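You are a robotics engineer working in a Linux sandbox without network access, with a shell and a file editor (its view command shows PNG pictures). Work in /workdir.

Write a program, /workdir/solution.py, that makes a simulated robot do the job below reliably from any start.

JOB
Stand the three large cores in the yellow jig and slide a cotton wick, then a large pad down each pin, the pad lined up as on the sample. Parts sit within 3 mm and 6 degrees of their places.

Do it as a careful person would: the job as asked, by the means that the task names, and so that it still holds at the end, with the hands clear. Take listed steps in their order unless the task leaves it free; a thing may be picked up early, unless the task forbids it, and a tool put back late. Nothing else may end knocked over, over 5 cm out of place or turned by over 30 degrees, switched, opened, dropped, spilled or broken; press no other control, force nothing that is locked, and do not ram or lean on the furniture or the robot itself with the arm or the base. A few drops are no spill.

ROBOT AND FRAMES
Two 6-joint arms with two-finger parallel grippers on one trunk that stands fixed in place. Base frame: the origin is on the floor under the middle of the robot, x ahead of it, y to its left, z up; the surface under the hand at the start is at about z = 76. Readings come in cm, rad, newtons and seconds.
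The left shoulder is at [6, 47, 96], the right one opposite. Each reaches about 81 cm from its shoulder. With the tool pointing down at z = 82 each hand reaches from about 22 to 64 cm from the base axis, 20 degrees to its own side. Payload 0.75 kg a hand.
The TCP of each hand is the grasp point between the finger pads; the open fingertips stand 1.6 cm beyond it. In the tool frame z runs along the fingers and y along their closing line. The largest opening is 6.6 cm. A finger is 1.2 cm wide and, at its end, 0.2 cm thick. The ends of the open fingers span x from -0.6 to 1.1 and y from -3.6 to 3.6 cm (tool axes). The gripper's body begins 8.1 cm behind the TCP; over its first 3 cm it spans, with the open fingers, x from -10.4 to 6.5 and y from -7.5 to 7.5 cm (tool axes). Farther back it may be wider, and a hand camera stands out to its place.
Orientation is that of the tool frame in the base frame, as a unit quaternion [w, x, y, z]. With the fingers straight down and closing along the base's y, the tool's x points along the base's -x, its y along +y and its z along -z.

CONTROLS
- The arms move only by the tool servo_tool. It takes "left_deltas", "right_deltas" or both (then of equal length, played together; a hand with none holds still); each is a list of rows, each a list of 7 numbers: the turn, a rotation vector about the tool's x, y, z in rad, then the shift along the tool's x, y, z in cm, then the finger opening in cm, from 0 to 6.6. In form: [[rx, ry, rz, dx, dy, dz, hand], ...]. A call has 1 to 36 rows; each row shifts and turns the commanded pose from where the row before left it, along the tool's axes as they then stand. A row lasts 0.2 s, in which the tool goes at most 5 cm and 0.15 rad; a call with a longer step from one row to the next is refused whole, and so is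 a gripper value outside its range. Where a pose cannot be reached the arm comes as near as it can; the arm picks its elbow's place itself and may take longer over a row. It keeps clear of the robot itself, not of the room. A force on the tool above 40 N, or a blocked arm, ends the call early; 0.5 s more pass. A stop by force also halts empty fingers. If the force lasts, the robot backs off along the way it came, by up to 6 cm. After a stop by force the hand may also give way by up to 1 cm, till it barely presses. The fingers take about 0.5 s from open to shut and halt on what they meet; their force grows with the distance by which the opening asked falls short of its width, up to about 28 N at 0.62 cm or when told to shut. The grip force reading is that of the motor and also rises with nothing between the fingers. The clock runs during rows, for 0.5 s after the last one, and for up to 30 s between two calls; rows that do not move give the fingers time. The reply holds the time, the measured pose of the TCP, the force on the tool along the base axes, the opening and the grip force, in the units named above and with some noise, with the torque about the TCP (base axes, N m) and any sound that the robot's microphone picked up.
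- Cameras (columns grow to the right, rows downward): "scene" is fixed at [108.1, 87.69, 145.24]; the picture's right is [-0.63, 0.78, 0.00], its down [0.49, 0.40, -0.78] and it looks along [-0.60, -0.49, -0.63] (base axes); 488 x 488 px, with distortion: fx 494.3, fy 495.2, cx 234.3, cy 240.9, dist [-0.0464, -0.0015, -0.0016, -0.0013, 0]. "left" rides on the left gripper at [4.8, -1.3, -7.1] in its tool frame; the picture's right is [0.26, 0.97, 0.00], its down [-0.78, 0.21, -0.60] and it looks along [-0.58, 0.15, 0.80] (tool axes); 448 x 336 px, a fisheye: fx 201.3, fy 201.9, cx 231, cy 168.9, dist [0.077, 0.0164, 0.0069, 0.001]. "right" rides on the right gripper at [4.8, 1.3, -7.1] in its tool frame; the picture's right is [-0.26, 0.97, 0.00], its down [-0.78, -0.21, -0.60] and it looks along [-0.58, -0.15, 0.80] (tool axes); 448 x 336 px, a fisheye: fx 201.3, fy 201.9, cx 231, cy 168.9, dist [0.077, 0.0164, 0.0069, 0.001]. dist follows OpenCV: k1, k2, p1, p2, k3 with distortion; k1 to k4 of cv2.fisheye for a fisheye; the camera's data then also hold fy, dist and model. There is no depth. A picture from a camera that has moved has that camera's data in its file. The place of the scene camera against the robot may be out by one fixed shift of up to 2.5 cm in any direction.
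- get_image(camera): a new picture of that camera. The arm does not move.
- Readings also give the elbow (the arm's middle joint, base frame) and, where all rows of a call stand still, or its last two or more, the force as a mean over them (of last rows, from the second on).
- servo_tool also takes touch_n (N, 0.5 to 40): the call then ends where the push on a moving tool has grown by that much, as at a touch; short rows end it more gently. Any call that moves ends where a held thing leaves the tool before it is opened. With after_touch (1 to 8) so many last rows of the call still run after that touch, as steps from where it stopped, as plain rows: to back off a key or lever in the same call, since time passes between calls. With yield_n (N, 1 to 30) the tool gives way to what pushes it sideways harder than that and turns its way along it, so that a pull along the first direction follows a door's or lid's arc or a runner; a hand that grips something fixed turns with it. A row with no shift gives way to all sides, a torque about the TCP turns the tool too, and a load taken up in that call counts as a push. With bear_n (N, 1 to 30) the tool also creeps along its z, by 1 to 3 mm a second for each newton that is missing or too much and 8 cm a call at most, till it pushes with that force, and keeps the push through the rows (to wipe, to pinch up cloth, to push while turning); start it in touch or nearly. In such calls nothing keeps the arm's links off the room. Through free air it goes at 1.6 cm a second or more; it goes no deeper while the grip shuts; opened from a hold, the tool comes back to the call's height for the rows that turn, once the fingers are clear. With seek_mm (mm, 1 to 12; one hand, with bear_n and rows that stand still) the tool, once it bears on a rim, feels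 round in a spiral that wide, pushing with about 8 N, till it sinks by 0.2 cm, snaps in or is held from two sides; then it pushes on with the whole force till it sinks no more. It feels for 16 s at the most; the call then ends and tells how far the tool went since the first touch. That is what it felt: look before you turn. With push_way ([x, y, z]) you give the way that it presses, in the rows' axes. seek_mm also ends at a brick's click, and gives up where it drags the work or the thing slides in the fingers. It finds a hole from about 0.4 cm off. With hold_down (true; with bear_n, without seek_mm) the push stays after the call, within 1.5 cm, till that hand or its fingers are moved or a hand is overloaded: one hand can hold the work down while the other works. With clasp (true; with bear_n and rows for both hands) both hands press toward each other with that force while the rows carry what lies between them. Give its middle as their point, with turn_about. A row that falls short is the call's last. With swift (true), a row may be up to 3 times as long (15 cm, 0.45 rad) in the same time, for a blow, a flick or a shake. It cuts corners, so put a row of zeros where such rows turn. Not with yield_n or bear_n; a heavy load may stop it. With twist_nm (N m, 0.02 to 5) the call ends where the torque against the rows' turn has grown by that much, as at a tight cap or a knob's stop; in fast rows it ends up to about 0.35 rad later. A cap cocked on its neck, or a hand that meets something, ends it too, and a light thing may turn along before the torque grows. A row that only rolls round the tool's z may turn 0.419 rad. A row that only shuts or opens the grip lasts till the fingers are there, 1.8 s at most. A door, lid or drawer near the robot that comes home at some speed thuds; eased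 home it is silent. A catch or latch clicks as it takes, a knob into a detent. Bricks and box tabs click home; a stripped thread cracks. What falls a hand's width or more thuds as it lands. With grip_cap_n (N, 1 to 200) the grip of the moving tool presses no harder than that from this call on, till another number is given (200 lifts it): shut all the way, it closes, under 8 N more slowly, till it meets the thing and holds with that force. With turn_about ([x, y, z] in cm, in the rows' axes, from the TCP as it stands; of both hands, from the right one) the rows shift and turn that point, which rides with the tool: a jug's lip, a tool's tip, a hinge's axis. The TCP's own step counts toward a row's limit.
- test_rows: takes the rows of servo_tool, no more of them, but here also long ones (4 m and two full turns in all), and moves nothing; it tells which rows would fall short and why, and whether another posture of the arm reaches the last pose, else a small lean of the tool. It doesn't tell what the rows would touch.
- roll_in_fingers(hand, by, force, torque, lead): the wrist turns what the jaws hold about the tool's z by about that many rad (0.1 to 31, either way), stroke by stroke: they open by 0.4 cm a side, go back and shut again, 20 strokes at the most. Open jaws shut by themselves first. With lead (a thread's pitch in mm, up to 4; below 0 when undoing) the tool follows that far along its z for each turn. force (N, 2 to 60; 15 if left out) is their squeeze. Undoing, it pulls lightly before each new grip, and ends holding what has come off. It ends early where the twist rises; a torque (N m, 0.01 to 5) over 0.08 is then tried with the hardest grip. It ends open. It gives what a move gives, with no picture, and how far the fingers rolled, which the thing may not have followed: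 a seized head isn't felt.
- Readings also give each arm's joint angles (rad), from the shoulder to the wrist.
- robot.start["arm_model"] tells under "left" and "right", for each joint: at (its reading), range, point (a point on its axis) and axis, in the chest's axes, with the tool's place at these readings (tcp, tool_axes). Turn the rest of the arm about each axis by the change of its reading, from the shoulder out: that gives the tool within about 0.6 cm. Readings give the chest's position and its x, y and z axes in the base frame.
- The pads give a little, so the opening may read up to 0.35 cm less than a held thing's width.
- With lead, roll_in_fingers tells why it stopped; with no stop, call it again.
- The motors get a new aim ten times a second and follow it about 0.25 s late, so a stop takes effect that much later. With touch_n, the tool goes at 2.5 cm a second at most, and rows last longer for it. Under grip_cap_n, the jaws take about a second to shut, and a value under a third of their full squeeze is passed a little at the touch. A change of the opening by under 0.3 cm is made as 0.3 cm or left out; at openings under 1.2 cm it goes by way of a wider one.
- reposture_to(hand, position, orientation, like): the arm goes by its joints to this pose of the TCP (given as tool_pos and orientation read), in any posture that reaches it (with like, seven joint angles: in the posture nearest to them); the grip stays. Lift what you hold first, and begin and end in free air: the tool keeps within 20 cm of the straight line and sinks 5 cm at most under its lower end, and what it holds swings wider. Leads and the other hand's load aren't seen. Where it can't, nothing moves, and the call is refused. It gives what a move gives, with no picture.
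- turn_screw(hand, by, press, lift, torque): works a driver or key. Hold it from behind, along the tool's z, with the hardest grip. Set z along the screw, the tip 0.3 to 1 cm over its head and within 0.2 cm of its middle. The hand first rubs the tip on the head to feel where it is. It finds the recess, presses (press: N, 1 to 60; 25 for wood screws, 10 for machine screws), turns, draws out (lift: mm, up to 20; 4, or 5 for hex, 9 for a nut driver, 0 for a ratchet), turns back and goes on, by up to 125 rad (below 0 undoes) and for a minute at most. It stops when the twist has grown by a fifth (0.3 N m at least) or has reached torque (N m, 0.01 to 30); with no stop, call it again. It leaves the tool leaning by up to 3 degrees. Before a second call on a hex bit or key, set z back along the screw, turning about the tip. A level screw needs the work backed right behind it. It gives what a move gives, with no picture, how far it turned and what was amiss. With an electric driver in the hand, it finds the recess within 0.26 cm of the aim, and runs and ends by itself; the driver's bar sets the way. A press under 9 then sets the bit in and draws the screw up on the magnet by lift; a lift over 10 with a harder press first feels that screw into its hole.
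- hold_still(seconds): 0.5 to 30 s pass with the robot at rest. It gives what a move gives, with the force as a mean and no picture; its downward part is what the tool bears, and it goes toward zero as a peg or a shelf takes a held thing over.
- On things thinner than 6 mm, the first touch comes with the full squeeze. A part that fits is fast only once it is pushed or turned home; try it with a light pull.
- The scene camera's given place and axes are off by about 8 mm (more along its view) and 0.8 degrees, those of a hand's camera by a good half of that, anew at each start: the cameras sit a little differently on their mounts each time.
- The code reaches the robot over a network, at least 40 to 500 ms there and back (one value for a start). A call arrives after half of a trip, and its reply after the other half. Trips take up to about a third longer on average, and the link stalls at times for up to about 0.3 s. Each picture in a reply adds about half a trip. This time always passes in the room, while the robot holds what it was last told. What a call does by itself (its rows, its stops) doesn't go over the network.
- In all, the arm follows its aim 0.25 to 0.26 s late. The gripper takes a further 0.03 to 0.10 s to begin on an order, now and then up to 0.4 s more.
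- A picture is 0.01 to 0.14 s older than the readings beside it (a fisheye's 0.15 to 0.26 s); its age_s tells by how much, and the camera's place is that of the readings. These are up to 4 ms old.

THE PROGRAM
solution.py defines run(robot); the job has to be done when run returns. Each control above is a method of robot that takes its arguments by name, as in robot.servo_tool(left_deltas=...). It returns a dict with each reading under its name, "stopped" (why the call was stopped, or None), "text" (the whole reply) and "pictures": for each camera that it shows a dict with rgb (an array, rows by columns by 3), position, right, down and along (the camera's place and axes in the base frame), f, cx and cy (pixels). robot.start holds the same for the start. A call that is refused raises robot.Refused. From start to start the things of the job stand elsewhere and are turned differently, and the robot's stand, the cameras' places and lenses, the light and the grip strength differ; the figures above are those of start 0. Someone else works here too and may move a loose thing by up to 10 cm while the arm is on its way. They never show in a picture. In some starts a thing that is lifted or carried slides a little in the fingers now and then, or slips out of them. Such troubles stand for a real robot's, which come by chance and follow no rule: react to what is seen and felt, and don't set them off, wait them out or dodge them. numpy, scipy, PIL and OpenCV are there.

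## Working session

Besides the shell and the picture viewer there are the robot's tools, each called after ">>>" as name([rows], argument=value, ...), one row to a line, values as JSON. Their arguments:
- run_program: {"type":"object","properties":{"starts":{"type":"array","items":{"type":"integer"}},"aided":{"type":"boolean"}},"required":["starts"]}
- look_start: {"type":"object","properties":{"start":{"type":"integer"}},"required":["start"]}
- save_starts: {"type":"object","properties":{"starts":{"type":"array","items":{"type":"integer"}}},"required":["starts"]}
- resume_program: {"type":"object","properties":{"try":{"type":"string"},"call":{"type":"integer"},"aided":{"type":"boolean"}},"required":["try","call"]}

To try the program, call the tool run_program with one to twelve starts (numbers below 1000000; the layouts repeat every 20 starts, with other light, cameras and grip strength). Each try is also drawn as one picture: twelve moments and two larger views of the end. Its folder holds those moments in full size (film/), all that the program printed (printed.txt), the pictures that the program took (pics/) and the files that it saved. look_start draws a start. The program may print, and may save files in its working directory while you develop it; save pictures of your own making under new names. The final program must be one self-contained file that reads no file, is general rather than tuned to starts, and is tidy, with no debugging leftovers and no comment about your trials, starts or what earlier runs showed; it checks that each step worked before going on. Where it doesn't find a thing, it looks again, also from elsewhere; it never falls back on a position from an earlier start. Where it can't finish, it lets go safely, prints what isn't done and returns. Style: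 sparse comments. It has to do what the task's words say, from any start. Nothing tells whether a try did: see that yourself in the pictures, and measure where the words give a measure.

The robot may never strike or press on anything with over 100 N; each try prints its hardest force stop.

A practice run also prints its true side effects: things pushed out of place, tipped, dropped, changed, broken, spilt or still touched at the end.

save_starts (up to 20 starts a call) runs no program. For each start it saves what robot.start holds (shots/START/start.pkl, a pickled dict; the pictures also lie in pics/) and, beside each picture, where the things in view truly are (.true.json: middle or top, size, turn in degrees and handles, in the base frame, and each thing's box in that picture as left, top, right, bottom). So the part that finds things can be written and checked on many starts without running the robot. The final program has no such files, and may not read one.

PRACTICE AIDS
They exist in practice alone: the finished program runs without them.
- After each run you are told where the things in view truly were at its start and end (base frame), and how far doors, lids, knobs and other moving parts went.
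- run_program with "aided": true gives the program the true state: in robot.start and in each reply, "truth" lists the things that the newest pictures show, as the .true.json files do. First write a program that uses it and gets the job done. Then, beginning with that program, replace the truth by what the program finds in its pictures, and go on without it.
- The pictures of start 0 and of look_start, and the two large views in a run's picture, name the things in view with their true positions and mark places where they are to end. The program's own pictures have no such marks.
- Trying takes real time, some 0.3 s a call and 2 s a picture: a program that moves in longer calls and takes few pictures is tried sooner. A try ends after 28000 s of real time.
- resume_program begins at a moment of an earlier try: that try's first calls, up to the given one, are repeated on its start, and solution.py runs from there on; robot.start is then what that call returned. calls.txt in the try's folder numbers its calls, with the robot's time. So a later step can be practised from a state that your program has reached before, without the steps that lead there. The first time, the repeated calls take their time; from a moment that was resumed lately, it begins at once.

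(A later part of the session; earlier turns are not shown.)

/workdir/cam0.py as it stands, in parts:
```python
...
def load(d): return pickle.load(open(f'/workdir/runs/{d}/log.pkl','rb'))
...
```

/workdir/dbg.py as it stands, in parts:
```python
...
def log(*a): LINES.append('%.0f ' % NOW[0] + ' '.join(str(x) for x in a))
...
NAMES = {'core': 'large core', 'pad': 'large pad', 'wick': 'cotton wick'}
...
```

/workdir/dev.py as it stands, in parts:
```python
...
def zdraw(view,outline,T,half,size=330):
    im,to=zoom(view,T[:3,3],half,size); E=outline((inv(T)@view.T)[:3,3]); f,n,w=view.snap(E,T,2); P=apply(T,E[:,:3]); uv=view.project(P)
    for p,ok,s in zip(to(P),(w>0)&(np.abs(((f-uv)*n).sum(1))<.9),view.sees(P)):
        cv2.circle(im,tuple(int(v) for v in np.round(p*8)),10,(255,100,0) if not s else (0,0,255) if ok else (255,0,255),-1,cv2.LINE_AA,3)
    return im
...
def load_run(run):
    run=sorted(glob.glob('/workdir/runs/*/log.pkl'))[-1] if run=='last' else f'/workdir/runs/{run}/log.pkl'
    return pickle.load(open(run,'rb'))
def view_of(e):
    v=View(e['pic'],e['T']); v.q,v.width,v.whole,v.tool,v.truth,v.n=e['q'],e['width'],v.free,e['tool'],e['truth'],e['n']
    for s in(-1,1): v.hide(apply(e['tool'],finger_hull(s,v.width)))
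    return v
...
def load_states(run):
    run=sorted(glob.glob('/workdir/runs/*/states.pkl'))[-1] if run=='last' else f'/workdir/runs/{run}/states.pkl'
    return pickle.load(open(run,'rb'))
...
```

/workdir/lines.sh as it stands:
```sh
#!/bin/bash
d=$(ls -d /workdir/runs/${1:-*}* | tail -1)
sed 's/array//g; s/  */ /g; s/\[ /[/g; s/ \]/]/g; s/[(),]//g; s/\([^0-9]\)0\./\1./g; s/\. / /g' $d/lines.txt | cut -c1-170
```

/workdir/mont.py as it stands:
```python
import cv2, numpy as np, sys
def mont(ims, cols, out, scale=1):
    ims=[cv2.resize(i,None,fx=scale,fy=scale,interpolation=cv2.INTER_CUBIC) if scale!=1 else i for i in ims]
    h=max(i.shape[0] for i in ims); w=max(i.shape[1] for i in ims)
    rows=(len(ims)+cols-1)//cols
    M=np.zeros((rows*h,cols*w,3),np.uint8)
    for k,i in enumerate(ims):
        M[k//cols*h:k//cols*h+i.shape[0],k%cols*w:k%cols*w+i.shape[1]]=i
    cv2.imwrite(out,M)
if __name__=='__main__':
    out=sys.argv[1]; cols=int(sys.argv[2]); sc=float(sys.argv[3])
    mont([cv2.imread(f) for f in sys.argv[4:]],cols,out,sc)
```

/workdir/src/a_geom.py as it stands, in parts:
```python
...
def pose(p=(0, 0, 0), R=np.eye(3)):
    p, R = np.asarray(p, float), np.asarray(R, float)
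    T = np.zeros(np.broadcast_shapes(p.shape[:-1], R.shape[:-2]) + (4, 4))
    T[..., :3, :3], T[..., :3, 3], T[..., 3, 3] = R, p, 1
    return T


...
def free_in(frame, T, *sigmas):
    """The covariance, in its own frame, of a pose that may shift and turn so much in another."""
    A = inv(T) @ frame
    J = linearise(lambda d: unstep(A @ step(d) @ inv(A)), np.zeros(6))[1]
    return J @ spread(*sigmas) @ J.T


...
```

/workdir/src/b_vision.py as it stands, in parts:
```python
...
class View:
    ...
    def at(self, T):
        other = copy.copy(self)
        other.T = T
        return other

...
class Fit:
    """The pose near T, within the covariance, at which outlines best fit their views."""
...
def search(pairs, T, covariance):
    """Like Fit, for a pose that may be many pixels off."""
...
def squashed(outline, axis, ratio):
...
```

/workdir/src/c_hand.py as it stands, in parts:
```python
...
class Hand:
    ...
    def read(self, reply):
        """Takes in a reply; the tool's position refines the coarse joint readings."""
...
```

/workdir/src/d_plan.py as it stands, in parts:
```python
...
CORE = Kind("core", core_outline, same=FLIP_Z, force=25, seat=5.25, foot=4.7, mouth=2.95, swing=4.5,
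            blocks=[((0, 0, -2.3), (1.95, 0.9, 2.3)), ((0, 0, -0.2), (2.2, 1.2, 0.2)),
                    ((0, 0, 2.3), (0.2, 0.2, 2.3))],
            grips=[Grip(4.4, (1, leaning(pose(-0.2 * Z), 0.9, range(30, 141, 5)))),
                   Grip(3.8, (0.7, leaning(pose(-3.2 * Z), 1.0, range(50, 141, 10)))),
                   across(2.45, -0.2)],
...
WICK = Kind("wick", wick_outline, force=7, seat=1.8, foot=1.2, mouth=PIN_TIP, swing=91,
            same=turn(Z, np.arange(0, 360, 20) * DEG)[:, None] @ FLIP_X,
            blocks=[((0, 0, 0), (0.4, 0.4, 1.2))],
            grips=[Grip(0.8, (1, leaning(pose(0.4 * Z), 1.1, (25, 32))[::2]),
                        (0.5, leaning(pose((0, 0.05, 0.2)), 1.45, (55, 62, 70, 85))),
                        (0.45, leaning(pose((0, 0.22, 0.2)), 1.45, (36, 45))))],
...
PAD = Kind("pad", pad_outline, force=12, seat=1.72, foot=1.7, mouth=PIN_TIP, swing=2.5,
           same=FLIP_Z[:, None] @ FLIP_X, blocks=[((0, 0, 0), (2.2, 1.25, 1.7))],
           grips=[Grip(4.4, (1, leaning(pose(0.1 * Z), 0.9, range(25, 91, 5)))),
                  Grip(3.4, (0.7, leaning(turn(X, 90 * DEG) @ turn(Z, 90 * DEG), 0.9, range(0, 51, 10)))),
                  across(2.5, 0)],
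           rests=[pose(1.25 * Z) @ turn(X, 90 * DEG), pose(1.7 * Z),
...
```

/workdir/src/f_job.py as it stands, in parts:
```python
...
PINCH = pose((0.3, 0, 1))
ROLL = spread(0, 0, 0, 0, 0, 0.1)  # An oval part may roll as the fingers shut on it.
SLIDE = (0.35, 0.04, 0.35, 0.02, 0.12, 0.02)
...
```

```bash
cd /workdir; export OMP_NUM_THREADS=1; for r in runs/01[6-9]* runs/02*; do b=$(basename $r); ./lines.sh $b 2>/dev/null | awk '/MOVE/{m=$3" "$4" "$(NF-1)} / track /{t=$0} / slid /{s=$0} / in hand /{ if (s!="") print "'$b'", m, "|", t, "|", s, "|", $0; s=""}' | sed 's/ in hand//; s/ track//; s/ sup//g; s/| [0-9]* slid/| slid/' ; done | cut -c1-215 | head -90
```

```text
016_start10 core left 70d | 125 16 .61 n 80 | slid .89 n 89 [.01 - -.08 -.1 -6.2 -.] | 125 [.1 -.01 .82] [.01 - -.08 -.1 -6.2 -.] [.1  -.08 .03] 7 6 0
016_start10 core left 70d | 140 19 .46 n 92 | slid .91 n 80 [-.01 - .01 .2 6.3 .2] | 140 [.09 -.02 .85] [-.01 - .01 .2 6.3 .2] [.13 .01 -.02] 6 6 0
016_start10 pad right [-7 | 256 42 .58 n 38 | slid .89 n 44 [-.33 -.02 .74 -.1 -.1 -.1] | 256 [.02 -.02 1.66] [-.33 -.02 .74 -.1 -.1 -.1] [-.29 -.14 .21] 90 90 0
016_start10 pad right [-7 | 262 43 .47 n 45 | slid .59 n 44 [.02  .13 -.1 1 -.5] | 262 [.02 -.02 1.66] [-.33 -.02 .74 -.1 -.1 -.1] [-.03 -.31 .17] 91 90 -1
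016_start10 pad right [-7 | 274 44 .02 n 42 | slid .35 n 43 [.16  .09 -.3 1.2 .4] | 274 [.02 -.02 1.66] [-.33 -.02 .74 -.1 -.1 -.1] [.05 -.35 .02] 90 90 -1
016_start10 pad left 125d | 306 49 .38 n 37 | slid .72 n 39 [-.21 -.03 .35 1.1 -2.4 -.2] | 306 [-.04 -.03 1.36] [-.22 -.03 .35 1 -2.3 -.2] [-.32   .13] 90 89 1
016_start10 pad left 125d | 326 50 .10 n 39 | slid .31 n 36 [-.32 -.01 -.13 1.5 -5.4 -.9] | 326 [-.04 -.03 1.36] [-.22 -.03 .35 1 -2.3 -.2] [10.66 .97 -2.84] 90 90 -82
016_start15 pad left 55t | 260 42 .39 n 38 | slid .57 n 42 [-.12  .42 11.1 -2.8 -8.2] | 260 [.2  1.05] [-   - - .] [-.05 .01 -.31] 90 89 0
016_start15 pad left 50t | 287 47 .35 n 37 | slid .51 n 37 [-.22 -.02 .39 .6 -2.1 -.1] | 287 [.18  1.05] [ -  - - .] [-.03 -.01 -.26] 90 88 0
016_start15 pad left 50t | 295 48 .32 n 37 | slid .32 n 38 [-.11 -.01 .31 -1 .8 1.] | 295 [.18  1.05] [ -  - - .] [-.03 .03 -.06] 178 1 -1
016_start15 pad left 50t | 299 49 .42 n 38 | slid .49 n 37 [- - .05 -1.8 1.9 1.5] | 299 [.18  1.05] [ -  - - .] [-.13 .06 -.02] 178 1 -1
016_start15 pad left 50t | 304 50 .26 n 38 | slid .54 n 39 [-.23 -.04 .69 -.2 .2 -.] | 304 [.18  1.05] [ -  - - .] [-.11 .05 .01] 178 2 -1
016_start15 pad left 50t | 310 51 .29 n 38 | slid .59 n 39 [-.24 -.04 .69 .4 -.7 -.2] | 310 [.18  1.05] [ -  - - .] [-.08 .03 -.07] 178 1 -1
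016_start15 pad left 50t | 312 52 .22 n 37 | slid .42 n 40 [-.1 -.04 .34 2 -11.5 -1.8] | 312 [.18  1.05] [ -  - - .] [-.01 .03 .25] 179 1 -1
016_start15 pad left 50t | 316 53 .19 n 36 | slid .47 n 38 [.49 - .07 -.7 -.4 .7] | 316 [.18  1.05] [ -  - - .] [-.03 .06 .96] 180 1 -2
016_start15 pad left 50t | 319 54 .26 n 38 | slid .96 n 57 [1.09 .09 .12 -1.8 18.7 2.7] | 319 [1.28 .09 1.17] [1.1 .09 .12 -1.7 18.7 2.7] [-.86 .2  .7] 180 18 1
016_start15 core left 50t | 389 66 .70 n 70 | slid .76 n 67 [-.06 - .17 -.6 2.4 .1] | 389 [.39 -.01 .82] [-.03 -.01 -.01 -.4 -.1 .5] [-.07 .04 -.17] 0 0 0
016_start15 core left 50t | 393 67 .69 n 68 | slid .81 n 53 [-.11  .21 -1.1 4.4 -.2] | 393 [.39 -.01 .84] [-.03 -.01 .01 -.5 -.1 .6] [-.08 .11 -.12] 0 0 0
016_start15 core left 50t | 403 68 .69 n 70 | slid .74 n 69 [-.07 - .17 -.5 2.3 .] | 403 [.38 -.01 .9] [-.04 -.01 .07 -.6 -.1 .7] [-.14 .03 -.1] 0 1 0
016_start15 pad right 125d | 494 81 .42 n 36 | slid .76 n 37 [-.24 .03 .47 -2.7 -6.1 1.9] | 494 [-.07 .03 1.31] [-.24 .03 .47 -2.7 -6.1 1.9] [-.42 -.04 .25] 90 86 0
016_start15 pad right 125d | 504 82 .43 n 37 | slid .46 n 41 [-.02 .01 -.01 -1.1 -6.1 1.] | 504 [-.07 .03 1.31] [-.24 .03 .47 -2.7 -6.1 1.9] [-.43 -.02 .34] 5 0 1
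016_start15 pad right 125d | 508 83 .43 n 37 | slid .51 n 37 [-.05  .01 -2.4 -4.7 1.8] | 508 [-.07 .03 1.31] [-.24 .03 .47 -2.7 -6.1 1.9] [-.41 .08 .44] 5 1 1
016_start15 pad right 125d | 513 84 .38 n 37 | slid .51 n 37 [ .01 .1 -1.9 2.8 .7] | 513 [-.07 .03 1.31] [-.24 .03 .47 -2.7 -6.1 1.9] [-.41 .08 .41] 5 1 2
016_start15 pad right 125d | 518 85 .38 n 37 | slid .32 n 38 [-.04  .02 -3.2 -1.6 2.] | 518 [-.07 .03 1.31] [-.24 .03 .47 -2.7 -6.1 1.9] [-.32 .06 .47] 5 1 1
016_start15 pad right 125d | 521 86 .11 n 37 | slid .55 n 38 [.32 .01 .3 -4.1 21.1 .6] | 521 [-.07 .03 1.31] [-.24 .03 .47 -2.7 -6.1 1.9] [-.36 .03 .57] 8 1 0
016_start15 pad right 125d | 524 87 .03 n 37 | slid .64 n 45 [1.04  .23 -6.4 30.9 1.2] | 524 [-.07 .03 1.31] [-.24 .03 .47 -2.7 -6.1 1.9] [-.44 .08 1.39] 10 0 -4
016_start15 pad right 125d | 527 88 .18 n 38 | slid .42 n 38 [-.01 - -.07 -1.3 -3.7 1.] | 527 [-.07 .03 1.31] [-.24 .03 .47 -2.7 -6.1 1.9] [-.33 .07 2.39] 7 0 -13
016_start15 pad right 125d | 546 93 .51 n 37 | slid .53 n 40 [.14 .01 .08 -4.7 -8.4 2.9] | 546 [-.28 .01 1.44] [-.02 .01 -.02 -1.4 -.8 .7] [-.01 .07 .43] 1 1 -1
017_start0 wick right 32d | 427 66 .67 n 27 .73 15.1 | slid .67 n 27 [-.09  -.02 - 1.6 .] | 427 [.53  1.48] [-.07  -.05  .3 -.] [.01 -.08 .01] 0 1 89
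017_start0 pad right 60t | 539 82 .69 n 59 3.33 3.1 | slid .72 n 57 [.13 .02 -.08 -7.4 2.3 4.3] | 539 [.2 .01 .91] [.07 .01 .03 -7.2 .5 4.1] [-.07 -.05 -.05] 90 89 -1
017_start0 pad right 70d | 746 113 .67 n 49 3.33 3.0 | slid .73 n 48 [-.02  -.02 -.9 -2.3 .8] | 746 [.45 - .9] [-.01 - .01 5.3 .8 2.1] [.09 .07 .2] 178 1 -1
017_start0 pad right 70d | 750 114 .71 n 49 3.33 3.0 | slid .78 n 49 [-.05  .06 .7 1.6 .9] | 750 [.43  .91] [-.02  .02 6 1.2 2.4] [.1  .05 .19] 177 1 0
017_start0 pad right 70d | 759 116 .63 n 49 3.33 2.7 | slid .69 n 49 [-.02 -.01 .07 -.2 1.1 -.6] | 759 [.41 .01 .95] [-.04 .01 .05 -.5 .5 .5] [.09 -.06 .19] 178 1 -6
017_start1 core left 35t | 154 21 .56 n 54 4.29 21.7 | slid .91 n 56 [.04 .01 - 5.2 -.1 -7.5] | 154 [.46 -.03 .76] [.04   5.2 - -7.5] [-.03 .11 -.15] 1 0 0
017_start1 core right 55t | 234 33 .53 n 78 4.35 23.0 | slid .54 n 78 [-.06 -.01 .06 .3 -.1 -.2] | 234 [.45 - .83] [-.03 - .01 .4  -.1] [-.02 -.03 -.13] 86 86 1
017_start1 core right [-16 | 443 68 .32 n 38 4.33 22.7 | slid .81 n 37 [.19 -.06 -.23 2 -.1 2.4] | 443 [.39 -.06 .72] [.19 -.06 -.24 1.9 -.1 2.4] [-.02 -.09 -.07] 85 85 -1
017_start1 wick left 32d | 631 95 .64 n 25 .7 21.3 | slid .68 n 25 [.08 -.02 -.04 .4 4.2 -.] | 631 [.52 - 1.38] [-.06 - -.05 -.1 .2 .2] [.02 -.09 .05] 2 1 -90
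017_start1 wick right 25d | 678 102 .68 n 22 .7 21.9 | slid .73 n 22 [.04 - -.01 - 1.7 .] | 678 [.41 - 1.37] [.03 - -.01 .1 .8 -.] [-.04 -.12 -.] 1 0 89
017_start1 wick right 25d | 768 116 .65 n 23 .7 21.5 | slid .77 n 22 [.11 - -.13 .2 1.8 -.] | 768 [.48 -.01 1.53] [.08 -.01 -.02 -.4 1.3 .2] [-.22 -.03 .07] 1 0 88
017_start1 pad right 115t | 829 124 .45 n 40 3.27 3.1 | slid .68 n 41 [.1 .02 -.21 -3.2 -4.2 -1.4] | 829 [.52 .02 .6] [.1 .02 -.21 -3.1 -4.2 -1.3] [.09 .03 -.09] 90 87 0
017_start1 pad right 115t | 844 126 .60 n 43 3.27 3.8 | slid .79 n 39 [-.01 .02 -.18 .9 -4 .1] | 844 [.53 - .74] [.11 - -.07 -6.4 -1.1 -2.5] [-.03 .01 .11] 179 1 -2
017_start1 pad right 115t | 849 127 .57 n 44 3.28 4.0 | slid .64 n 42 [-.02  -.11 -1.4 -2.6 -.6] | 849 [.52 -.01 .78] [.11 -.01 -.04 -8.6 -.1 -3.2] [-.01 .06 .11] 179 2 -4
017_start1 pad right 45t | 925 139 .24 n 58 3.37 2.9 | slid .77 n 65 [.54 -.01 .43 -.4 .5 1.3] | 925 [.85 -.02 1.5] [.54 -.02 .43 -.4 .5 1.3] [-.02 -.04 .05] 90 90 0
017_start2 wick right 25d | 402 56 .62 n 26 .72 8.9 | slid .69 n 26 [-.06 .01 .1 -.5 2.4 .4] | 402 [.39  1.37] [-  -.01 -.1 .6 .1] [-.08 -.07 .02] 1 0 90
017_start2 wick right 25d | 454 63 .42 n 26 .72 8.9 | slid .89 n 27 [.01 .02 .19 -.4 -1.2 .1] | 454 [.58 .02 1.69] [.01 .02 .19 -.4 -1.2 .1] [-.18 -.12 .13] 1 1 89
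017_start2 wick right 25d | 500 71 .70 n 27 .72 9.3 | slid .85 n 26 [.16 .01 -.09 - 1.3 .2] | 500 [.49 .01 1.4] [- .01 .03 -.1 -.8 .] [-.11 -.11 -.03] 1 1 89
017_start2 pad right 140d | 663 91 .54 n 69 3.34 3.7 | slid .78 n 65 [.03  -.04 3.6  -3.7] | 663 [.27  1.02] [.03  -.04 3.6 .1 -3.8] [-.07 -.1  .06] 90 90 -1
017_start2 pad right 140d | 673 92 .63 n 70 3.34 2.8 | slid .87 n 45 [-.01 -.02 .08 -2.8 1.2 3.6] | 673 [.32 -.02 1.16] [.05 -.03 .14 -1.9 4.3 3.1] [-.2  -.1  .18] 0 4 1
017_start2 pad right 140d | 686 94 .57 n 70 3.34 3.6 | slid .82 n 68 [-.01 .05 -.02 -1.2 -.5 -.9] | 686 [.29 .04 1.14] [ .05 -.01 -1.1 -.2 -1.1] [-.17 -.04 .17] 3 1 1
017_start2 pad right 140d | 688 95 .61 n 64 3.34 3.3 | slid .80 n 64 [ .02 .04 -1.2 .8 -.5] | 688 [.24 -.01 1.07] [-.04  -.09 1.3 -3 -1.6] [-.06 -.05 .09] 3 4 0
017_start2 pad right 120t | 803 110 .56 n 39 3.37 3.2 | slid .68 n 40 [.2 -.02 -.08 .5 9.3 -.1] | 803 [.37  1.] [.01  .01 -.3 -.3 .2] [.13 .01 -.03] 2 1 -1
017_start2 pad right 120t | 806 111 .68 n 40 3.37 3.0 | slid .70 n 40 [- -.01 .11 -.8 3.2 -.2] | 806 [.37 - 1.02] [.01 - .03 -1 - -.1] [.14 .04 .01] 1 1 -1
017_start2 pad right 120t | 810 112 .65 n 40 3.37 3.4 | slid .69 n 39 [-.01 - -.05 -1.3 -3.4 -.5] | 810 [.37 - 1.02] [.01 - .03 -1.5 -.1 -.3] [.13 -.05 .05] 2 1 -2
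017_start2 pad right 120t | 814 113 .70 n 40 3.37 2.9 | slid .68 n 40 [-.01 - .03 -.8 -.8 -.3] | 814 [.37 - 1.03] [.01 - .03 -2.8 -.5 -.9] [.08 .01 .09] 1 0 -4
017_start4 core right 55t | 299 46 .65 n 75 4.34 25.1 | slid .60 n 78 [-.17 .01 .16 .2 -1 .4] | 299 [.44 .01 .77] [-.07 .01 .01 .1 -.5 .7] [-.09 .11 -.19] 86 85 0
017_start4 core right 55t | 306 47 .40 n 75 4.31 23.4 | slid .77 n 73 [-.1 -.02 .27 -5.5 7.8 5.5] | 306 [.34 - 1.04] [-.1 -.02 .26 -5.5 7.8 5.5] [-.1  -.07 .15] 4 8 -1
017_start4 core right 50t | 370 59 .68 n 72 4.31 22.4 | slid .76 n 72 [.13 -.01 -.22 -5.8 .9 6.3] | 370 [.42 -.02 .79] [-.02 -.02 -.02 -5.8 .7 5.9] [-.23 -.05 -.13] 85 85 0
017_start4 core right 50t | 382 60 .64 n 72 4.31 22.5 | slid .50 n 54 [-.19 .03 .26 1.2 6.7 .1] | 382 [.44 -.02 .77] [-.01 -.02 -.03 -5.4 .9 5.8] [.15 -.15 -.09] 84 84 0
017_start4 core right 50t | 405 65 .51 n 72 4.34 23.7 | slid .59 n 54 [-.21 .06 .18 2.1 17.5 3.2] | 405 [.43 -.01 .79] [-.01 -.01  -.8 -1.4 2.1] [.09 .07 -.09] 86 86 0
017_start4 core right 50t | 415 67 .65 n 74 4.34 24.8 | slid .72 n 76 [.03 -.02 .04 .4 -1.4 -.4] | 415 [.47 - .79] [.03 - .01 -.3 -1.9 2.2] [-.01 -.07 -.1] 1 0 0
017_start4 pad right 55d | 620 101 .68 n 38 3.28 3.1 | slid .77 n 39 [.01 - .2 2.1 .7 1.5] | 620 [.55 - .71] [.05 - -.18 1.8 2 1.2] [.16 -.07 -.01] 2 1 0
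017_start5 core left 55t | 164 24 .57 n 76 4.3 22.3 | slid .75 n 75 [-.16 -.01 .35 4.7 5.5 -3.4] | 164 [.45 -.02 .8] [-.07 -.02 - 2.5 -.4 -2.8] [.16 -.05 -.1] 0 0 4
017_start5 core left 55t | 174 26 .68 n 76 4.3 22.5 | slid .69 n 55 [-.26 -.01 .39 - 11 -1.7] | 174 [.44 -.03 .87] [-.08 -.03 .07 5.6 -.7 -4.6] [.09 -.05 -.03] 0 1 0
017_start5 core left 45t | 283 46 .62 n 69 4.35 23.6 | slid .40 n 72 [-.28 -.03 -.04 3.1 -4.2 -3.4] | 283 [.33 - .79] [-.02 - .01 .3 - -1.6] [.02 .03 -.09] 86 84 -1
017_start5 core left 45t | 296 47 .71 n 68 4.35 22.6 | slid .83 n 54 [.04  .01 -1.4 1.1 1.3] | 296 [.37 - .78] [.02 - - -.6 .7 -.8] [-.04 .04 -.08] 1 1 0
017_start5 wick left 25d | 438 71 .67 n 24 .68 19.4 | slid .92 n 25 [.12 -.01 -.17 -.2 2.8 .2] | 438 [.61 -.02 1.29] [.12 -.01 -.17 -.2 2.9 .2] [.13 .02 -.1] 2 3 -88
017_start5 pad right 40t | 502 82 .71 n 59 3.34 3.0 | slid .90 n 59 [- .02 .1 -2.1 1.3 1.2] | 502 [.28 -.01 .99] [.07 -.01 .07 .1 .5 -.9] [-.06 .06 .1] 179 1 0
017_start5 pad left 120t | 725 113 .71 n 38 3.34 3.6 | slid .86 n 37 [.01 -.02 -.19 -2.3 -.6 -1.4] | 725 [.44 -.01 .83] [-.01 -.01 -.06 -1.9 .5 -1.3] [-.07 .02 -.24] 90 87 0
017_start6 core right 50t | 150 21 .68 n 69 4.34 25.6 | slid .88 n 69 [.15  -.11 .2  -.3] | 150 [.59  .58] [.15  -.11 .2 - -.2] [-.01 .05 .] 1 0 0
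017_start6 wick left 32d | 359 55 .55 n 18 .7 21.0 | slid .65 n 18 [.01  .07  -1.7 .1] | 359 [.44 .01 1.42] [.04 .01 .04 -.1 -.2 .2] [-.23 -.02 .11] 0 1 90
018_start11 pad right 55d | 488 73 .72 n 39 3.42 3.2 | slid .74 n 39 [-.04 - .07 -.7 1.7 -1.] | 488 [.28 .01 .74] [-.14 .01 -.09 .5 1 .8] [.07 -.11 .08] 177 0 -2
018_start11 pad right 110t | 589 90 .67 n 48 3.38 2.7 | slid .70 n 47 [.01 .01 -.03 -.5 .5 -.5] | 589 [.48 .01 .98] [.03 .01 -.03 .4 2.4 .3] [.1  -.11 .19] 179 1 0
018_start13 core left 50d | 298 38 .52 n 90 4.3 21.2 | slid .91 n 92 [.01 .01 .24 6.4 .2 4.3] | 298 [.38  .98] [.01 .01 .24 6.4 .2 4.3] [-.03 -.01 -.01] 1 1 0
018_start13 core left 40t | 385 52 .57 n 54 4.32 21.6 | slid .89 n 54 [-.04 .01 .06 4.7 -.2 -5.6] | 385 [.42 -.01 .95] [-.04 .01 .05 4.7 -.2 -5.6] [-.12 .25 -.14] 1 1 1
018_start13 wick left 25d | 524 75 .39 n 23 .67 23.6 | slid 1.00 n 21 [.12 - .03 .2 -.4 -.1] | 524 [.55 -.01 1.39] [.12 - .03 .2 -.4 -.1] [-.06 -.05 -.02] 0 1 -88
018_start13 pad right 55d | 616 91 .68 n 37 3.34 3.1 | slid .92 n 37 [.14 .01 -.26 -3.5 -2.3 -2.8] | 616 [.55 .01 .75] [.14 .01 -.25 -3.3 -2.2 -2.7] [-.17 .03 -.31] 90 90 0
018_start17 pad right 65d | 575 82 .71 n 38 3.3 3.0 | slid .79 n 38 [-.03  .05 4.5 .9 2.5] | 575 [.4 - .98] [.05 - -.01 3.7 -.4 2.1] [.09 -.02 -.02] 1 0 -1
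018_start17 pad right 65d | 579 83 .69 n 39 3.3 3.7 | slid .90 n 42 [.04 - .15 .6 3.2 .4] | 579 [.42 -.01 1.13] [.02 -.01 .15 .7 1.9 .3] [-.03   .09] 1 2 0
018_start9 wick left 25d | 368 53 .25 n 15 .5 11.3 | slid .45 n 16 [.24 .03 -.23 -.5 3.4 .2] | 368 [.41  1.34] [-   -  .] [-.28 .04 -.4] 17 1 -81
018_start9 wick left 25d | 372 54 .15 n 13 .5 11.4 | slid .47 n 30 [1.02 .01 .28 - 4.4 -.] | 372 [.41  1.34] [-   -  .] [-.29 -.1  -.4] 18 0 -82
018_start9 wick left 25d | 376 55 .10 n 15 .5 11.2 | slid .40 n 16 [.26 .03 -.27 -.5 3.6 .2] | 376 [.41  1.34] [-   -  .] [-.26 -.01 -.33] 17 0 -83
018_start9 wick left 25d | 381 56 .15 n 13 .5 10.9 | slid .38 n 24 [.61  .31 -.1 1.6 .1] | 381 [.41  1.34] [-   -  .] [-.27 -.05 -.37] 17 1 -83
018_start9 wick left 25d | 389 57 .30 n 14 .48 9.8 | slid .42 n 33 [1.06 - .52 -.2 .1 .1] | 389 [.41  1.34] [-   -  .] [-.12 -.27 -.54] 18 0 83
019_start15 core left 50t | 357 52 .70 n 69 4.34 26.9 | slid .74 n 69 [-.05 -.01 .09 -.1 2.4 -.2] | 357 [.39 - .8] [-.04 - .07 .8 .1 -1.7] [-.1  .1  -.06] 1 0 0
019_start15 pad left 130d | 754 110 .27 n 59 3.29 3.3 | slid .65 n 68 [.27  .83 9.5 1.8 -7.] | 754 [.6  1.87] [.27  .83 9.5 1.8 -6.9] [.05 -.06 -.18] 90 88 0
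019_start15 pad left 130d | 767 112 .70 n 66 3.29 2.9 | slid .70 n 67 [ -.01 - 1.5 - -1.] | 767 [.65 -.01 1.77] [.32 -.01 .73 7.3 2.6 -4.8] [-.01 -.03 -.12] 2 1 0
019_start15 pad right [-16 | 1137 167 .61 n 41 2.62 3.0 | slid .87 n 39 [.15 .01 .28 -.6 3.9 -.3] | 1137 [.55 .01 1.11] [.15 .01 .28 -.5 3.9 -.3] [.01 .05 -.18] 90 90 1
019_start15 pad left 110t | 1221 179 .68 n 41 3.33 3.0 | slid .75 n 48 [-.07  .12 2.6 .5 1.4] | 1221 [.31 -.01 .95] [-.04 -.01 .02 4.6 .4 1.3] [  -.03 .07] 0 1 6
019_start15 pad left 110t | 1224 180 .68 n 41 3.33 3.1 | slid .83 n 41 [-.12 .05 .18 -5.3 1.3 -1.5] | 1224 [.31 - .99] [-.04 - .05 -.4 .5 -.4] [-.07 .01 .1] 1 0 2
019_start15 pad left 110t | 1236 182 .70 n 43 3.33 3.2 | slid .69 n 39 [.08 -.03 -.1 1.1 .6 -.2] | 1236 [.34 -.01 .97] [-.01 -.01 .03 -1.4 .5 -.4] [.05 .02 .13] 0 1 1
```

```bash
cd /workdir; export OMP_NUM_THREADS=1; cat > t.py <<'E'
exec(open('dev.py').read())
L=load_run('020_start12'); P={e['n']:e for e in L if e['k']=='pic'}
N=[e for e in L if e['k']=='note' and e.get('what')=='fit']
ims=[]
for n in (116,117,118,119,120,121):
    e=[x for x in N if n in x['views']][0]; v=view_of(P[n])
    out=pad_outline
    if 'ratio' in e:
        ih=inv(v.tool)@e['T']; out=squashed(pad_outline,ih[1,:3],min(e['ratio'],1))
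    ims.append(zdraw(v,out,e['T'],4.5,400))
cv2.imwrite('o.png',np.vstack([np.hstack(ims[:3]),np.hstack(ims[3:])]))
E
python3 t.py
```

```text
(no output)
```

View /workdir/o.png

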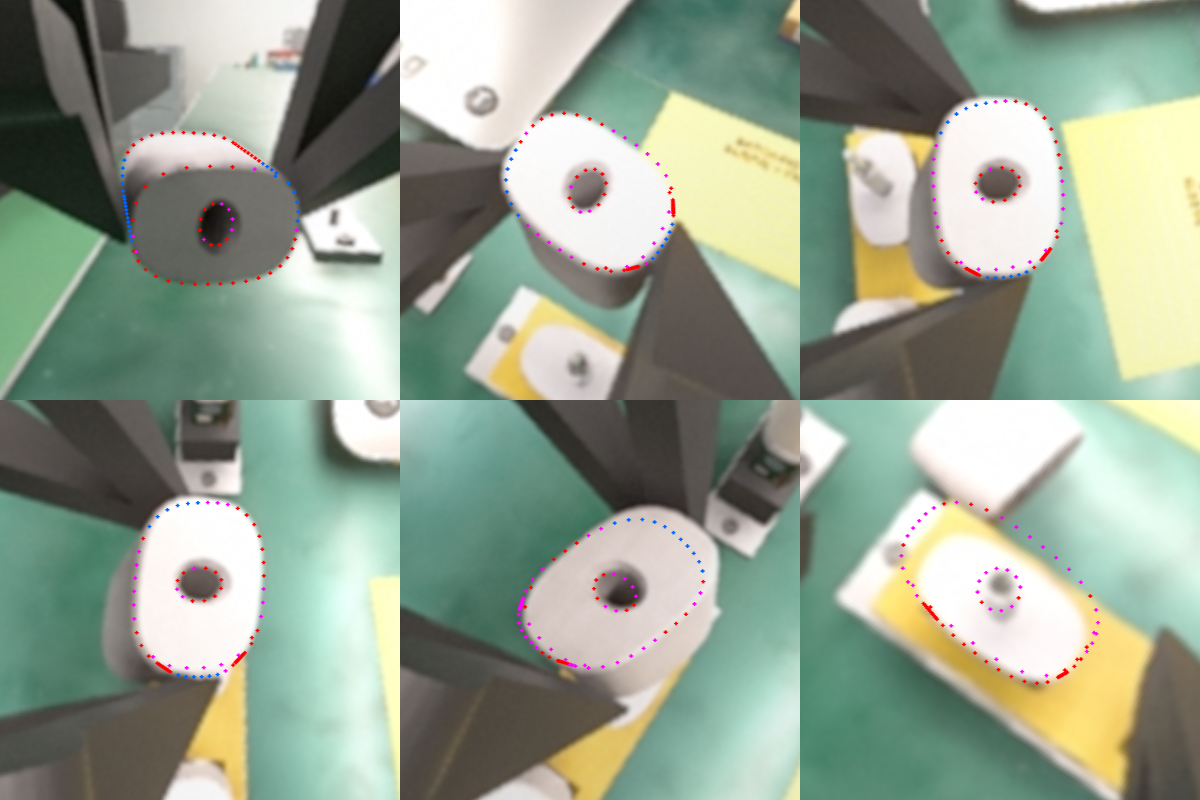

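```bash
cd /workdir; export OMP_NUM_THREADS=1; cat > t11.py <<'E'
exec(open('dev.py').read())
K={k.name:k for k in (CORE,WICK,PAD)}; NAMES={'core':'large core','pad':'large pad','wick':'cotton wick'}
def cases():
  for d in sorted(glob.glob('runs/01[6-9]*')+glob.glob('runs/02*')):
    if not os.path.exists(d+'/log.pkl'): continue
    b=os.path.basename(d); L=load_run(b); P={e['n']:e for e in L if e['k']=='pic'}; S=load_states(b)
    if not S: continue
    O=S[min(S)]['origin']
    N=[e for e in L if e['k']=='note' and e.get('what')=='fit']
    for a,e in zip(N,N[1:]):
        if 'ratio' not in e: continue
        p=P[e['views'][0]]; k=K[e['kind']]
        prev=inv(P[a['views'][-1]]['tool'])@a['T']
        if 'ratio' not in a: prev=pose(-prev[1,3]*Y)@prev
        tr=[t for t in p['truth'] or [] if t['name']==NAMES[k.name]]
        if not tr or O is None: continue
        t=min(tr,key=lambda t:norm(np.array(t['centre'])-O-e['T'][:3,3]))
        yield b,p,k,prev,e['ratio'],np.array(t['centre'])-O,t.get('tilt',0)
out=[]
for b,p,k,prev,ratio,c,tilt in cases():
    v=view_of(p).at(p['mount']); g=(v,squashed(k.outline,prev[1,:3],min(ratio,1) if k is PAD else 1))
    f=Fit([g],prev,free_in(PINCH,prev,[0.04]*3,[0.02]*3),(2,2))
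    if f.support<0.6 and norm((p['tool']@prev)[:3,3]-c)<2.5: out.append((b,p,k.name,prev,ratio,c,tilt,f.support))
pickle.dump(out,open('slides.pkl','wb')); print(len(out))
E
python3 t11.py; cat > t12.py <<'E'
exec(open('dev.py').read())
K={k.name:k for k in (CORE,WICK,PAD)}
for b,p,k,prev,ratio,c,tilt,sup in pickle.load(open('slides.pkl','rb')):
    k=K[k]; v=view_of(p).at(p['mount']); g=(v,squashed(k.outline,prev[1,:3],min(ratio,1) if k is PAD else 1))
    def show(T,s):
        W=p['tool']@T; return '%.2f e%.2f t%3.0f'%(s,norm(W[:3,3]-c),np.degrees(np.arccos(min(1,abs(W[2,2]))))-min(tilt,180-tilt))
    r=[show(prev,sup)]
    for sig in (SLIDE,(0.5,0.04,0.5,0.02,0.025,0.02)):
        f=search([g],prev,free_in(PINCH,prev,*sig)+ROLL); r.append(show(f.T,f.support))
    down=p['tool'][2,:3]*-1
    print(b[:3],b[9:],p['n'],k.name,' | '.join(r),(f.T-prev)[:3,3].round(2),'down',down.round(1))
E
python3 t12.py
```

```text
40
017 0 66 wick 0.43 e0.10 t  1 | 0.62 e0.10 t  1 | 0.65 e0.06 t  1 [-0.06  0.   -0.07] down [ 0.5 -0.   0.8]
017 0 82 pad 0.46 e0.16 t -1 | 0.79 e0.14 t -1 | 0.78 e0.13 t -0 [ 0.1   0.01 -0.04] down [0.5 0.  0.9]
017 1 124 pad 0.54 e0.17 t -1 | 0.76 e0.12 t -3 | 0.69 e0.07 t -0 [ 0.14  0.03 -0.16] down [-0.4  0.   0.9]
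017 1 139 pad 0.17 e0.64 t -1 | 0.77 e0.05 t -0 | 0.78 e0.08 t -0 [ 0.54 -0.02  0.44] down [0.7 0.1 0.7]
017 2 63 wick 0.52 e0.16 t -0 | 0.96 e0.14 t -1 | 0.96 e0.16 t -0 [0.07 0.   0.12] down [0.4 0.  0.9]
017 4 47 core 0.48 e0.11 t -4 | 0.74 e0.19 t  4 | 0.88 e0.09 t -2 [-0.01 -0.02  0.15] down [-0.8 -0.   0.6]
017 4 97 pad 0.59 e0.14 t -3 | 0.80 e0.20 t -1 | 0.84 e0.28 t -2 [ 0.02  0.02 -0.19] down [-0.5 -0.   0.8]
017 6 55 wick 0.55 e0.24 t  1 | 0.65 e0.27 t  2 | 0.75 e0.23 t  1 [ 0.01 -0.01 -0.02] down [0.5 0.  0.8]
017 6 87 pad 0.13 e0.50 t -1 | 0.79 e0.08 t -1 | 0.79 e0.08 t -1 [0.17 0.   0.38] down [0.6 0.  0.8]
018 11 71 pad 0.15 e0.19 t -2 | 0.95 e0.28 t -1 | 0.92 e0.27 t -2 [-0.09  0.   -0.17] down [-0.6 -0.   0.8]
018 13 38 core 0.53 e0.23 t -0 | 0.91 e0.03 t -0 | 0.91 e0.04 t -0 [0.01 0.01 0.24] down [0.8 0.  0.6]
018 13 52 core 0.57 e0.34 t -0 | 0.89 e0.31 t -0 | 0.89 e0.31 t -0 [-0.04  0.01  0.06] down [-0.6  0.   0.8]
018 13 75 wick 0.39 e0.18 t  0 | 1.00 e0.08 t  1 | 1.00 e0.08 t  0 [ 0.11 -0.    0.05] down [0.4 0.  0.9]
018 17 73 wick 0.48 e0.11 t  1 | 0.96 e0.11 t  0 | 0.96 e0.11 t  0 [-0.14 -0.01 -0.06] down [0.4 0.  0.9]
018 17 95 pad 0.34 e0.25 t  1 | 0.89 e0.13 t -1 | 0.87 e0.14 t  0 [0.19 0.02 0.02] down [-0.1  0.   1. ]
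018 7 96 pad 0.22 e0.33 t -0 | 0.89 e0.07 t -1 | 0.87 e0.07 t -1 [ 0.2  -0.01  0.22] down [0.7 0.  0.7]
018 9 53 wick 0.05 e0.49 t-16 | 0.45 e0.60 t-14 | 0.60 e0.93 t-16 [ 0.38  0.02 -0.57] down [0.4 0.  0.9]
018 9 54 wick 0.15 e0.50 t-18 | 0.47 e0.96 t-13 | 0.40 e1.04 t-17 [1.09 0.   0.18] down [ 0.4 -0.   0.9]
018 9 55 wick 0.05 e0.42 t-17 | 0.40 e0.62 t-13 | 0.40 e0.81 t-17 [ 0.36  0.03 -0.46] down [ 0.4 -0.   0.9]
018 9 57 wick 0.25 e0.61 t-18 | 0.42 e1.08 t-18 | 0.38 e2.35 t-18 [ 2.06  0.03 -0.54] down [ 0.4 -0.   0.9]
019 15 65 wick 0.48 e0.06 t  1 | 0.92 e0.17 t  1 | 0.92 e0.17 t  1 [-0.01 -0.01 -0.15] down [0.4 0.  0.9]
019 15 110 pad 0.25 e1.06 t -0 | 0.65 e0.20 t -2 | 0.68 e0.15 t -1 [0.23 0.   0.91] down [0.6 0.1 0.8]
019 15 123 pad 0.55 e0.21 t -0 | 0.91 e0.23 t -1 | 0.93 e0.23 t -1 [ 0.05  0.01 -0.02] down [0.6 0.  0.8]
019 15 167 pad 0.46 e0.50 t -0 | 0.87 e0.19 t -0 | 0.87 e0.18 t -0 [0.14 0.01 0.29] down [0.8 0.  0.6]
019 9 84 core 0.59 e0.08 t -4 | 0.80 e0.30 t  3 | 0.82 e0.36 t -2 [-0.25 -0.04  0.35] down [0.9 0.  0.5]
019 9 209 pad 0.23 e0.70 t -0 | 0.86 e0.22 t -0 | 0.89 e0.22 t -0 [0.23 0.02 0.46] down [ 0.4 -0.1  0.9]
020 11 120 pad 0.35 e0.09 t -3 | 0.57 e0.17 t -2 | 0.60 e0.18 t -3 [-0.   -0.07 -0.11] down [-0.5  0.   0.9]
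020 11 121 pad 0.29 e0.32 t -2 | 0.74 e0.18 t  4 | 0.66 e0.11 t -2 [ 0.15 -0.05 -0.35] down [ 0.9 -0.   0.5]
020 11 122 pad 0.60 e0.22 t -1 | 0.70 e0.10 t -0 | 0.65 e0.10 t -1 [ 0.1  -0.03 -0.15] down [0.9 0.  0.5]
020 12 49 core 0.59 e0.04 t -7 | 0.63 e0.29 t  5 | 0.79 e0.38 t -5 [ 0.06  0.04 -0.35] down [0.8 0.  0.6]
020 12 96 pad 0.07 e1.34 t -0 | 0.74 e0.60 t -6 | 0.54 e0.50 t -1 [0.94 0.07 0.72] down [0.6 0.  0.8]
020 12 117 pad 0.45 e0.19 t -1 | 0.70 e0.86 t 18 | 0.80 e0.24 t -0 [ 0.02 -0.01  0.05] down [-0.8  0.   0.6]
020 12 120 pad 0.23 e1.22 t-12 | 0.79 e1.00 t  0 | 0.65 e0.91 t-10 [-0.93 -0.04 -0.7 ] down [-0.5  0.   0.9]
020 12 134 pad 0.29 e0.39 t -0 | 0.94 e0.14 t -0 | 0.94 e0.13 t -0 [ 0.06 -0.04  0.26] down [0. 0. 1.]
020 14 106 wick 0.50 e0.03 t -2 | 0.51 e1.52 t  4 | 0.49 e1.52 t -2 [ 1.49 -0.01  0.37] down [ 0.9 -0.   0.5]
020 14 125 pad 0.33 e0.11 t -1 | 0.66 e0.10 t -0 | 0.64 e0.11 t -0 [-0.05  0.   -0.19] down [0.7 0.  0.8]
020 14 126 pad 0.52 e0.06 t -0 | 0.74 e0.32 t -2 | 0.74 e0.32 t -1 [ 0.11  0.03 -0.26] down [0.6 0.3 0.7]
020 14 155 pad 0.45 e0.24 t -0 | 0.71 e0.24 t -0 | 0.69 e0.24 t -0 [0.01 0.01 0.01] down [0.4 0.1 0.9]
020 19 51 wick 0.36 e0.18 t -1 | 0.75 e0.12 t -0 | 0.80 e0.11 t -0 [-0.07 -0.02 -0.18] down [0.5 0.  0.8]
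020 19 105 pad 0.52 e1.21 t  2 | 0.77 e0.40 t -2 | 0.75 e0.31 t  0 [-0.12  0.03  0.89] down [-0.2  0.   1. ]
```

```bash
cd /workdir; for r in runs/01[7-9]* runs/02*; do b=$(basename $r); ./lines.sh $b 2>/dev/null | awk '/MOVE/{m=$3} / dipped /{print "'$b'", m, $0}'; done > o1.txt; python3 - <<'E'
import re,numpy as np
R={}
for l in open('/workdir/o1.txt'):
    k=l.split()[1]; s=re.search(r'\[(.*?)\]',l).group(1)
    R.setdefault(k,[]).append((l.split()[0],l.split()[2],s))
import glob
for d in sorted(glob.glob('/workdir/runs/01[7-9]*')+glob.glob('/workdir/runs/02*')):
    try: L=open(d+'/lines.txt').read().split('\n')
    except: continue
    for l in L:
        if 'MOVE' in l: k=l.split()[2]
        if ' dipped ' in l:
            v=np.array(re.search(r'\[(.*?)\]',l).group(1).split(),float)
            if np.hypot(*v[:2])>0.25 or v[2]>-0.75: print(d[-11:],k,l[:80])
print({k:len(v) for k,v in R.items()})
E
```

```text
/017_start0 wick 374   dipped [ 0.33  0.08 -0.16  0.2  -0.7   0.3 ] [5.2 5.7 6.4]
/017_start1 wick 744   dipped [ 0.43  0.13 -0.16  0.6  -1.1  -0.1 ] [6.  6.4 5.5]
/017_start1 wick 771   dipped [ 0.41  0.01 -0.17  0.6  -1.1  -0.1 ] [7.1 8.5 6.9]
/017_start4 core 316   dipped [ 0.3   0.11 -0.74  0.3  -0.4  -0.  ] [ 3.5  3.3 -2. ]
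018_start11 wick 369   dipped [ 0.36 -0.19 -0.27 -0.9  -0.8  -0.  ] [ 3.7 -3.4  1.7]
/018_start9 wick 384   dipped [ 0.06 -0.24 -0.39 -0.5   0.    0.3 ] [-4.9  5.3  3.9]
/019_start9 core 452   dipped [ 0.25  0.14 -0.17  0.2  -0.8  -0.1 ] [1.4 3.4 3.2]
/019_start9 core 475   dipped [ 0.23  0.21 -0.11  0.   -0.9   0.4 ] [-3.1 -5.5  5.4]
/019_start9 core 497   dipped [ 0.3   0.19 -0.09 -0.   -0.8   0.2 ] [-1.3  0.5  4.7]
/019_start9 core 519   dipped [ 0.31  0.49  0.04  1.   -1.1   0.1 ] [-1.3 -2.3  4.7]
/019_start9 core 536   dipped [ 0.47  0.19 -0.11  0.1  -1.    0.2 ] [1.  4.1 3.2]
/019_start9 core 551   dipped [ 0.29  0.25 -0.09  0.2  -1.   -0.  ] [3.6 6.7 2.2]
020_start11 core 131   dipped [ 0.24  0.1  -1.    0.1  -0.1   0.1 ] [-1.1  2.9 -0.7]
020_start12 core 239   dipped [ 0.34  0.11 -0.2   0.2  -0.7  -0.1 ] [-2.2 -2.3  6.9]
020_start12 core 361   dipped [ 0.56  0.1  -0.17  0.2  -0.9  -0.1 ] [-4.2 -7.8  6.2]
020_start12 pad 825   dipped [ -1.64   0.13  -0.76  -0.8   13.7  -13.2 ] [4.4 6.6 0.6]
020_start19 wick 424   dipped [ 0.35 -0.   -0.14  0.6  -0.7  -0.2 ] [ 0.8 -0.3  0.9]
{'core': 59, 'wick': 56, 'pad': 43}
```

```bash
cd /workdir; ./lines.sh 020_start14 | awk '$1>595 && $1<900' | cut -c1-150 | grep -v settle | head -70
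```

```text
614 locate wick [69] sup .52 n 50 moved [-.19 .06 .01 -.1  -1.] true [-8.6  10.81 6.7] 0 89 -29
614 TROUBLE a wick is not where it was
631 locate pad [70] sup .99 n 68 moved [.14 .01 .02 .6 .6 -.8] true [-.11 -  -.07] 90 90 0
631 locate pad [70] sup .93 n 59 moved [.04 -.12  -.6 - .7] true [-.06 .1  -.07] 90 90 -1
631 locate wick [71 73 70] sup .23 n 150 moved [.03 .19 .04 .9 .1 .] true [3.88 12.71 -1.44] 90 1 -31
631 locate wick [71 73 70] sup .21 n 150 moved [-.1 -.02 .07  .5 .] true [4.01 9.32 -1.47] 90 0 -31
631 locate wick [71 73 70] sup .27 n 150 moved [.06 .15 .09 .6 -.2 .] true [3.85 5.55 -1.49] 90 1 -31
631 wick []
694 locate pad [74 76] sup .88 n 118 moved [-.06 .13 -.03 -.5 -.7 -.3] true [-.05 -.13 -.03] 90 89 1
694 locate pad [74 75 76] sup .79 n 183 moved [.01 .15 .12 1.3 -.2 -.8] true [-.07 -.05 -.19] 90 89 0
694 locate pad [75 74 77] sup .98 n 189 moved [-.03 .06 -.01 -.7 -2.1 -.6] true [.01 -.1  -.22] 90 90 0
694 locate wick [75 77 74] sup .30 n 150 moved [.02 .16 .05 1 1.2 .] true [3.89 12.74 -1.45] 90 2 -31
694 locate wick [75 77 74] sup .31 n 150 moved [.04 .19 .04 .8 1.1 -.] true [3.87 9.11 -1.44] 90 1 -31
694 locate wick [75 77 74] sup .23 n 150 moved [.02 .11 .04 1 1.1 -.] true [3.89 5.59 -1.44] 90 1 -31
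694 wick []
730 locate wick [82 83] sup .40 n 63 moved [-.02 .09 -.8 -3.3 .1 .4] true [.02 6.51 .85] 0 3 59
813 locate pad [91 88 87] sup .94 n 192 moved [-.04 -.09 .03 .4 .8 -.] true [-.01 -.04 -.06] 90 90 1
813 locate pad [87 84 85] sup .91 n 190 moved [-.11 -.07 -.04 -1.4 -.6 .4] true [.04 .02 -.16] 90 90 0
813 locate pad [85] sup .95 n 64 moved [-.02 -.05 -.03 .6 -.4 .1] true [.04 -.05 -.19] 90 89 0
813 locate wick [89 86 85] sup .16 n 150 moved [.3 -.05 .05 -.6 .3 .] true [3.61 12.95 -1.45] 90 1 -31
813 locate wick [86 85] sup .13 n 84 moved [.15  .07 -.2 -1.8 -.] true [3.76 9.3  -1.47] 90 2 -31
813 locate wick [86 92 85] sup .18 n 150 moved [-.11 .11 .14 .6 1.9 .] true [4.02 5.59 -1.54] 90 2 -31
813 wick [.79 [-6.5 4.9] [6.49 1.74 6.74] 0 89 22]
813 CHECKPOINT 282 cpu 192
813 MOVE wick left [-6.5 4.9] .8 118t -6.6 
851 locate wick [101] sup .93 n 40 moved [-.01 -.05 -.04 -  1.5] true [-.1  -.01 .08] 90 89 0
854 locate wick [101 102] sup .94 n 80 moved [-.04 -.1 .01 -.5 .3 1.3] true [-.07 .04 .03] 90 88 0
864 locate wick [101 102 103] sup .96 n 120 moved [-  - -.1 .1 -.1] true [-.07 .04 .03] 90 88 0
868 grip .69 27.2 [-2.5 3.3 1.3]
871 track 104 sup .95 n 19 .69 27.2
871 in hand [.49  1.66] [.02   .1  .1] [-.12 .07 -.1] 91 88 -15
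871 vantage -3.0 3.0 1.14
880 track 105 sup .95 n 19 .69 27.2
880 in hand [.48 .01 1.64] [.01 .01 -.02  .1 .1] [-.01 -.04 .08] 2 1 87
880 vantage -3.0 3.0 .92
884 track 106 sup .50 n 19 .69 27.5
884 slid sup .51 n 35 [1.49 - .35 -.1 5.8 -.]
884 in hand [.48 .01 1.64] [.01 .01 -.02  .1 .1] [-.02 .02 -.01] 2 0 87
884 locate core [105 106] sup .69 n 144 moved [-.04 -.03 -.04 -.3 .5 -.2] true [.04 .03 -.01] 0 1 0
898 track 107 sup .95 n 19 .69 27.7
898 in hand [.48  1.63] [.01  -.03 -.1 .2 -.] [.03 .01 .07] 3 1 87
898 over [-.02 -.08 .42 .6 .8 .1]
```

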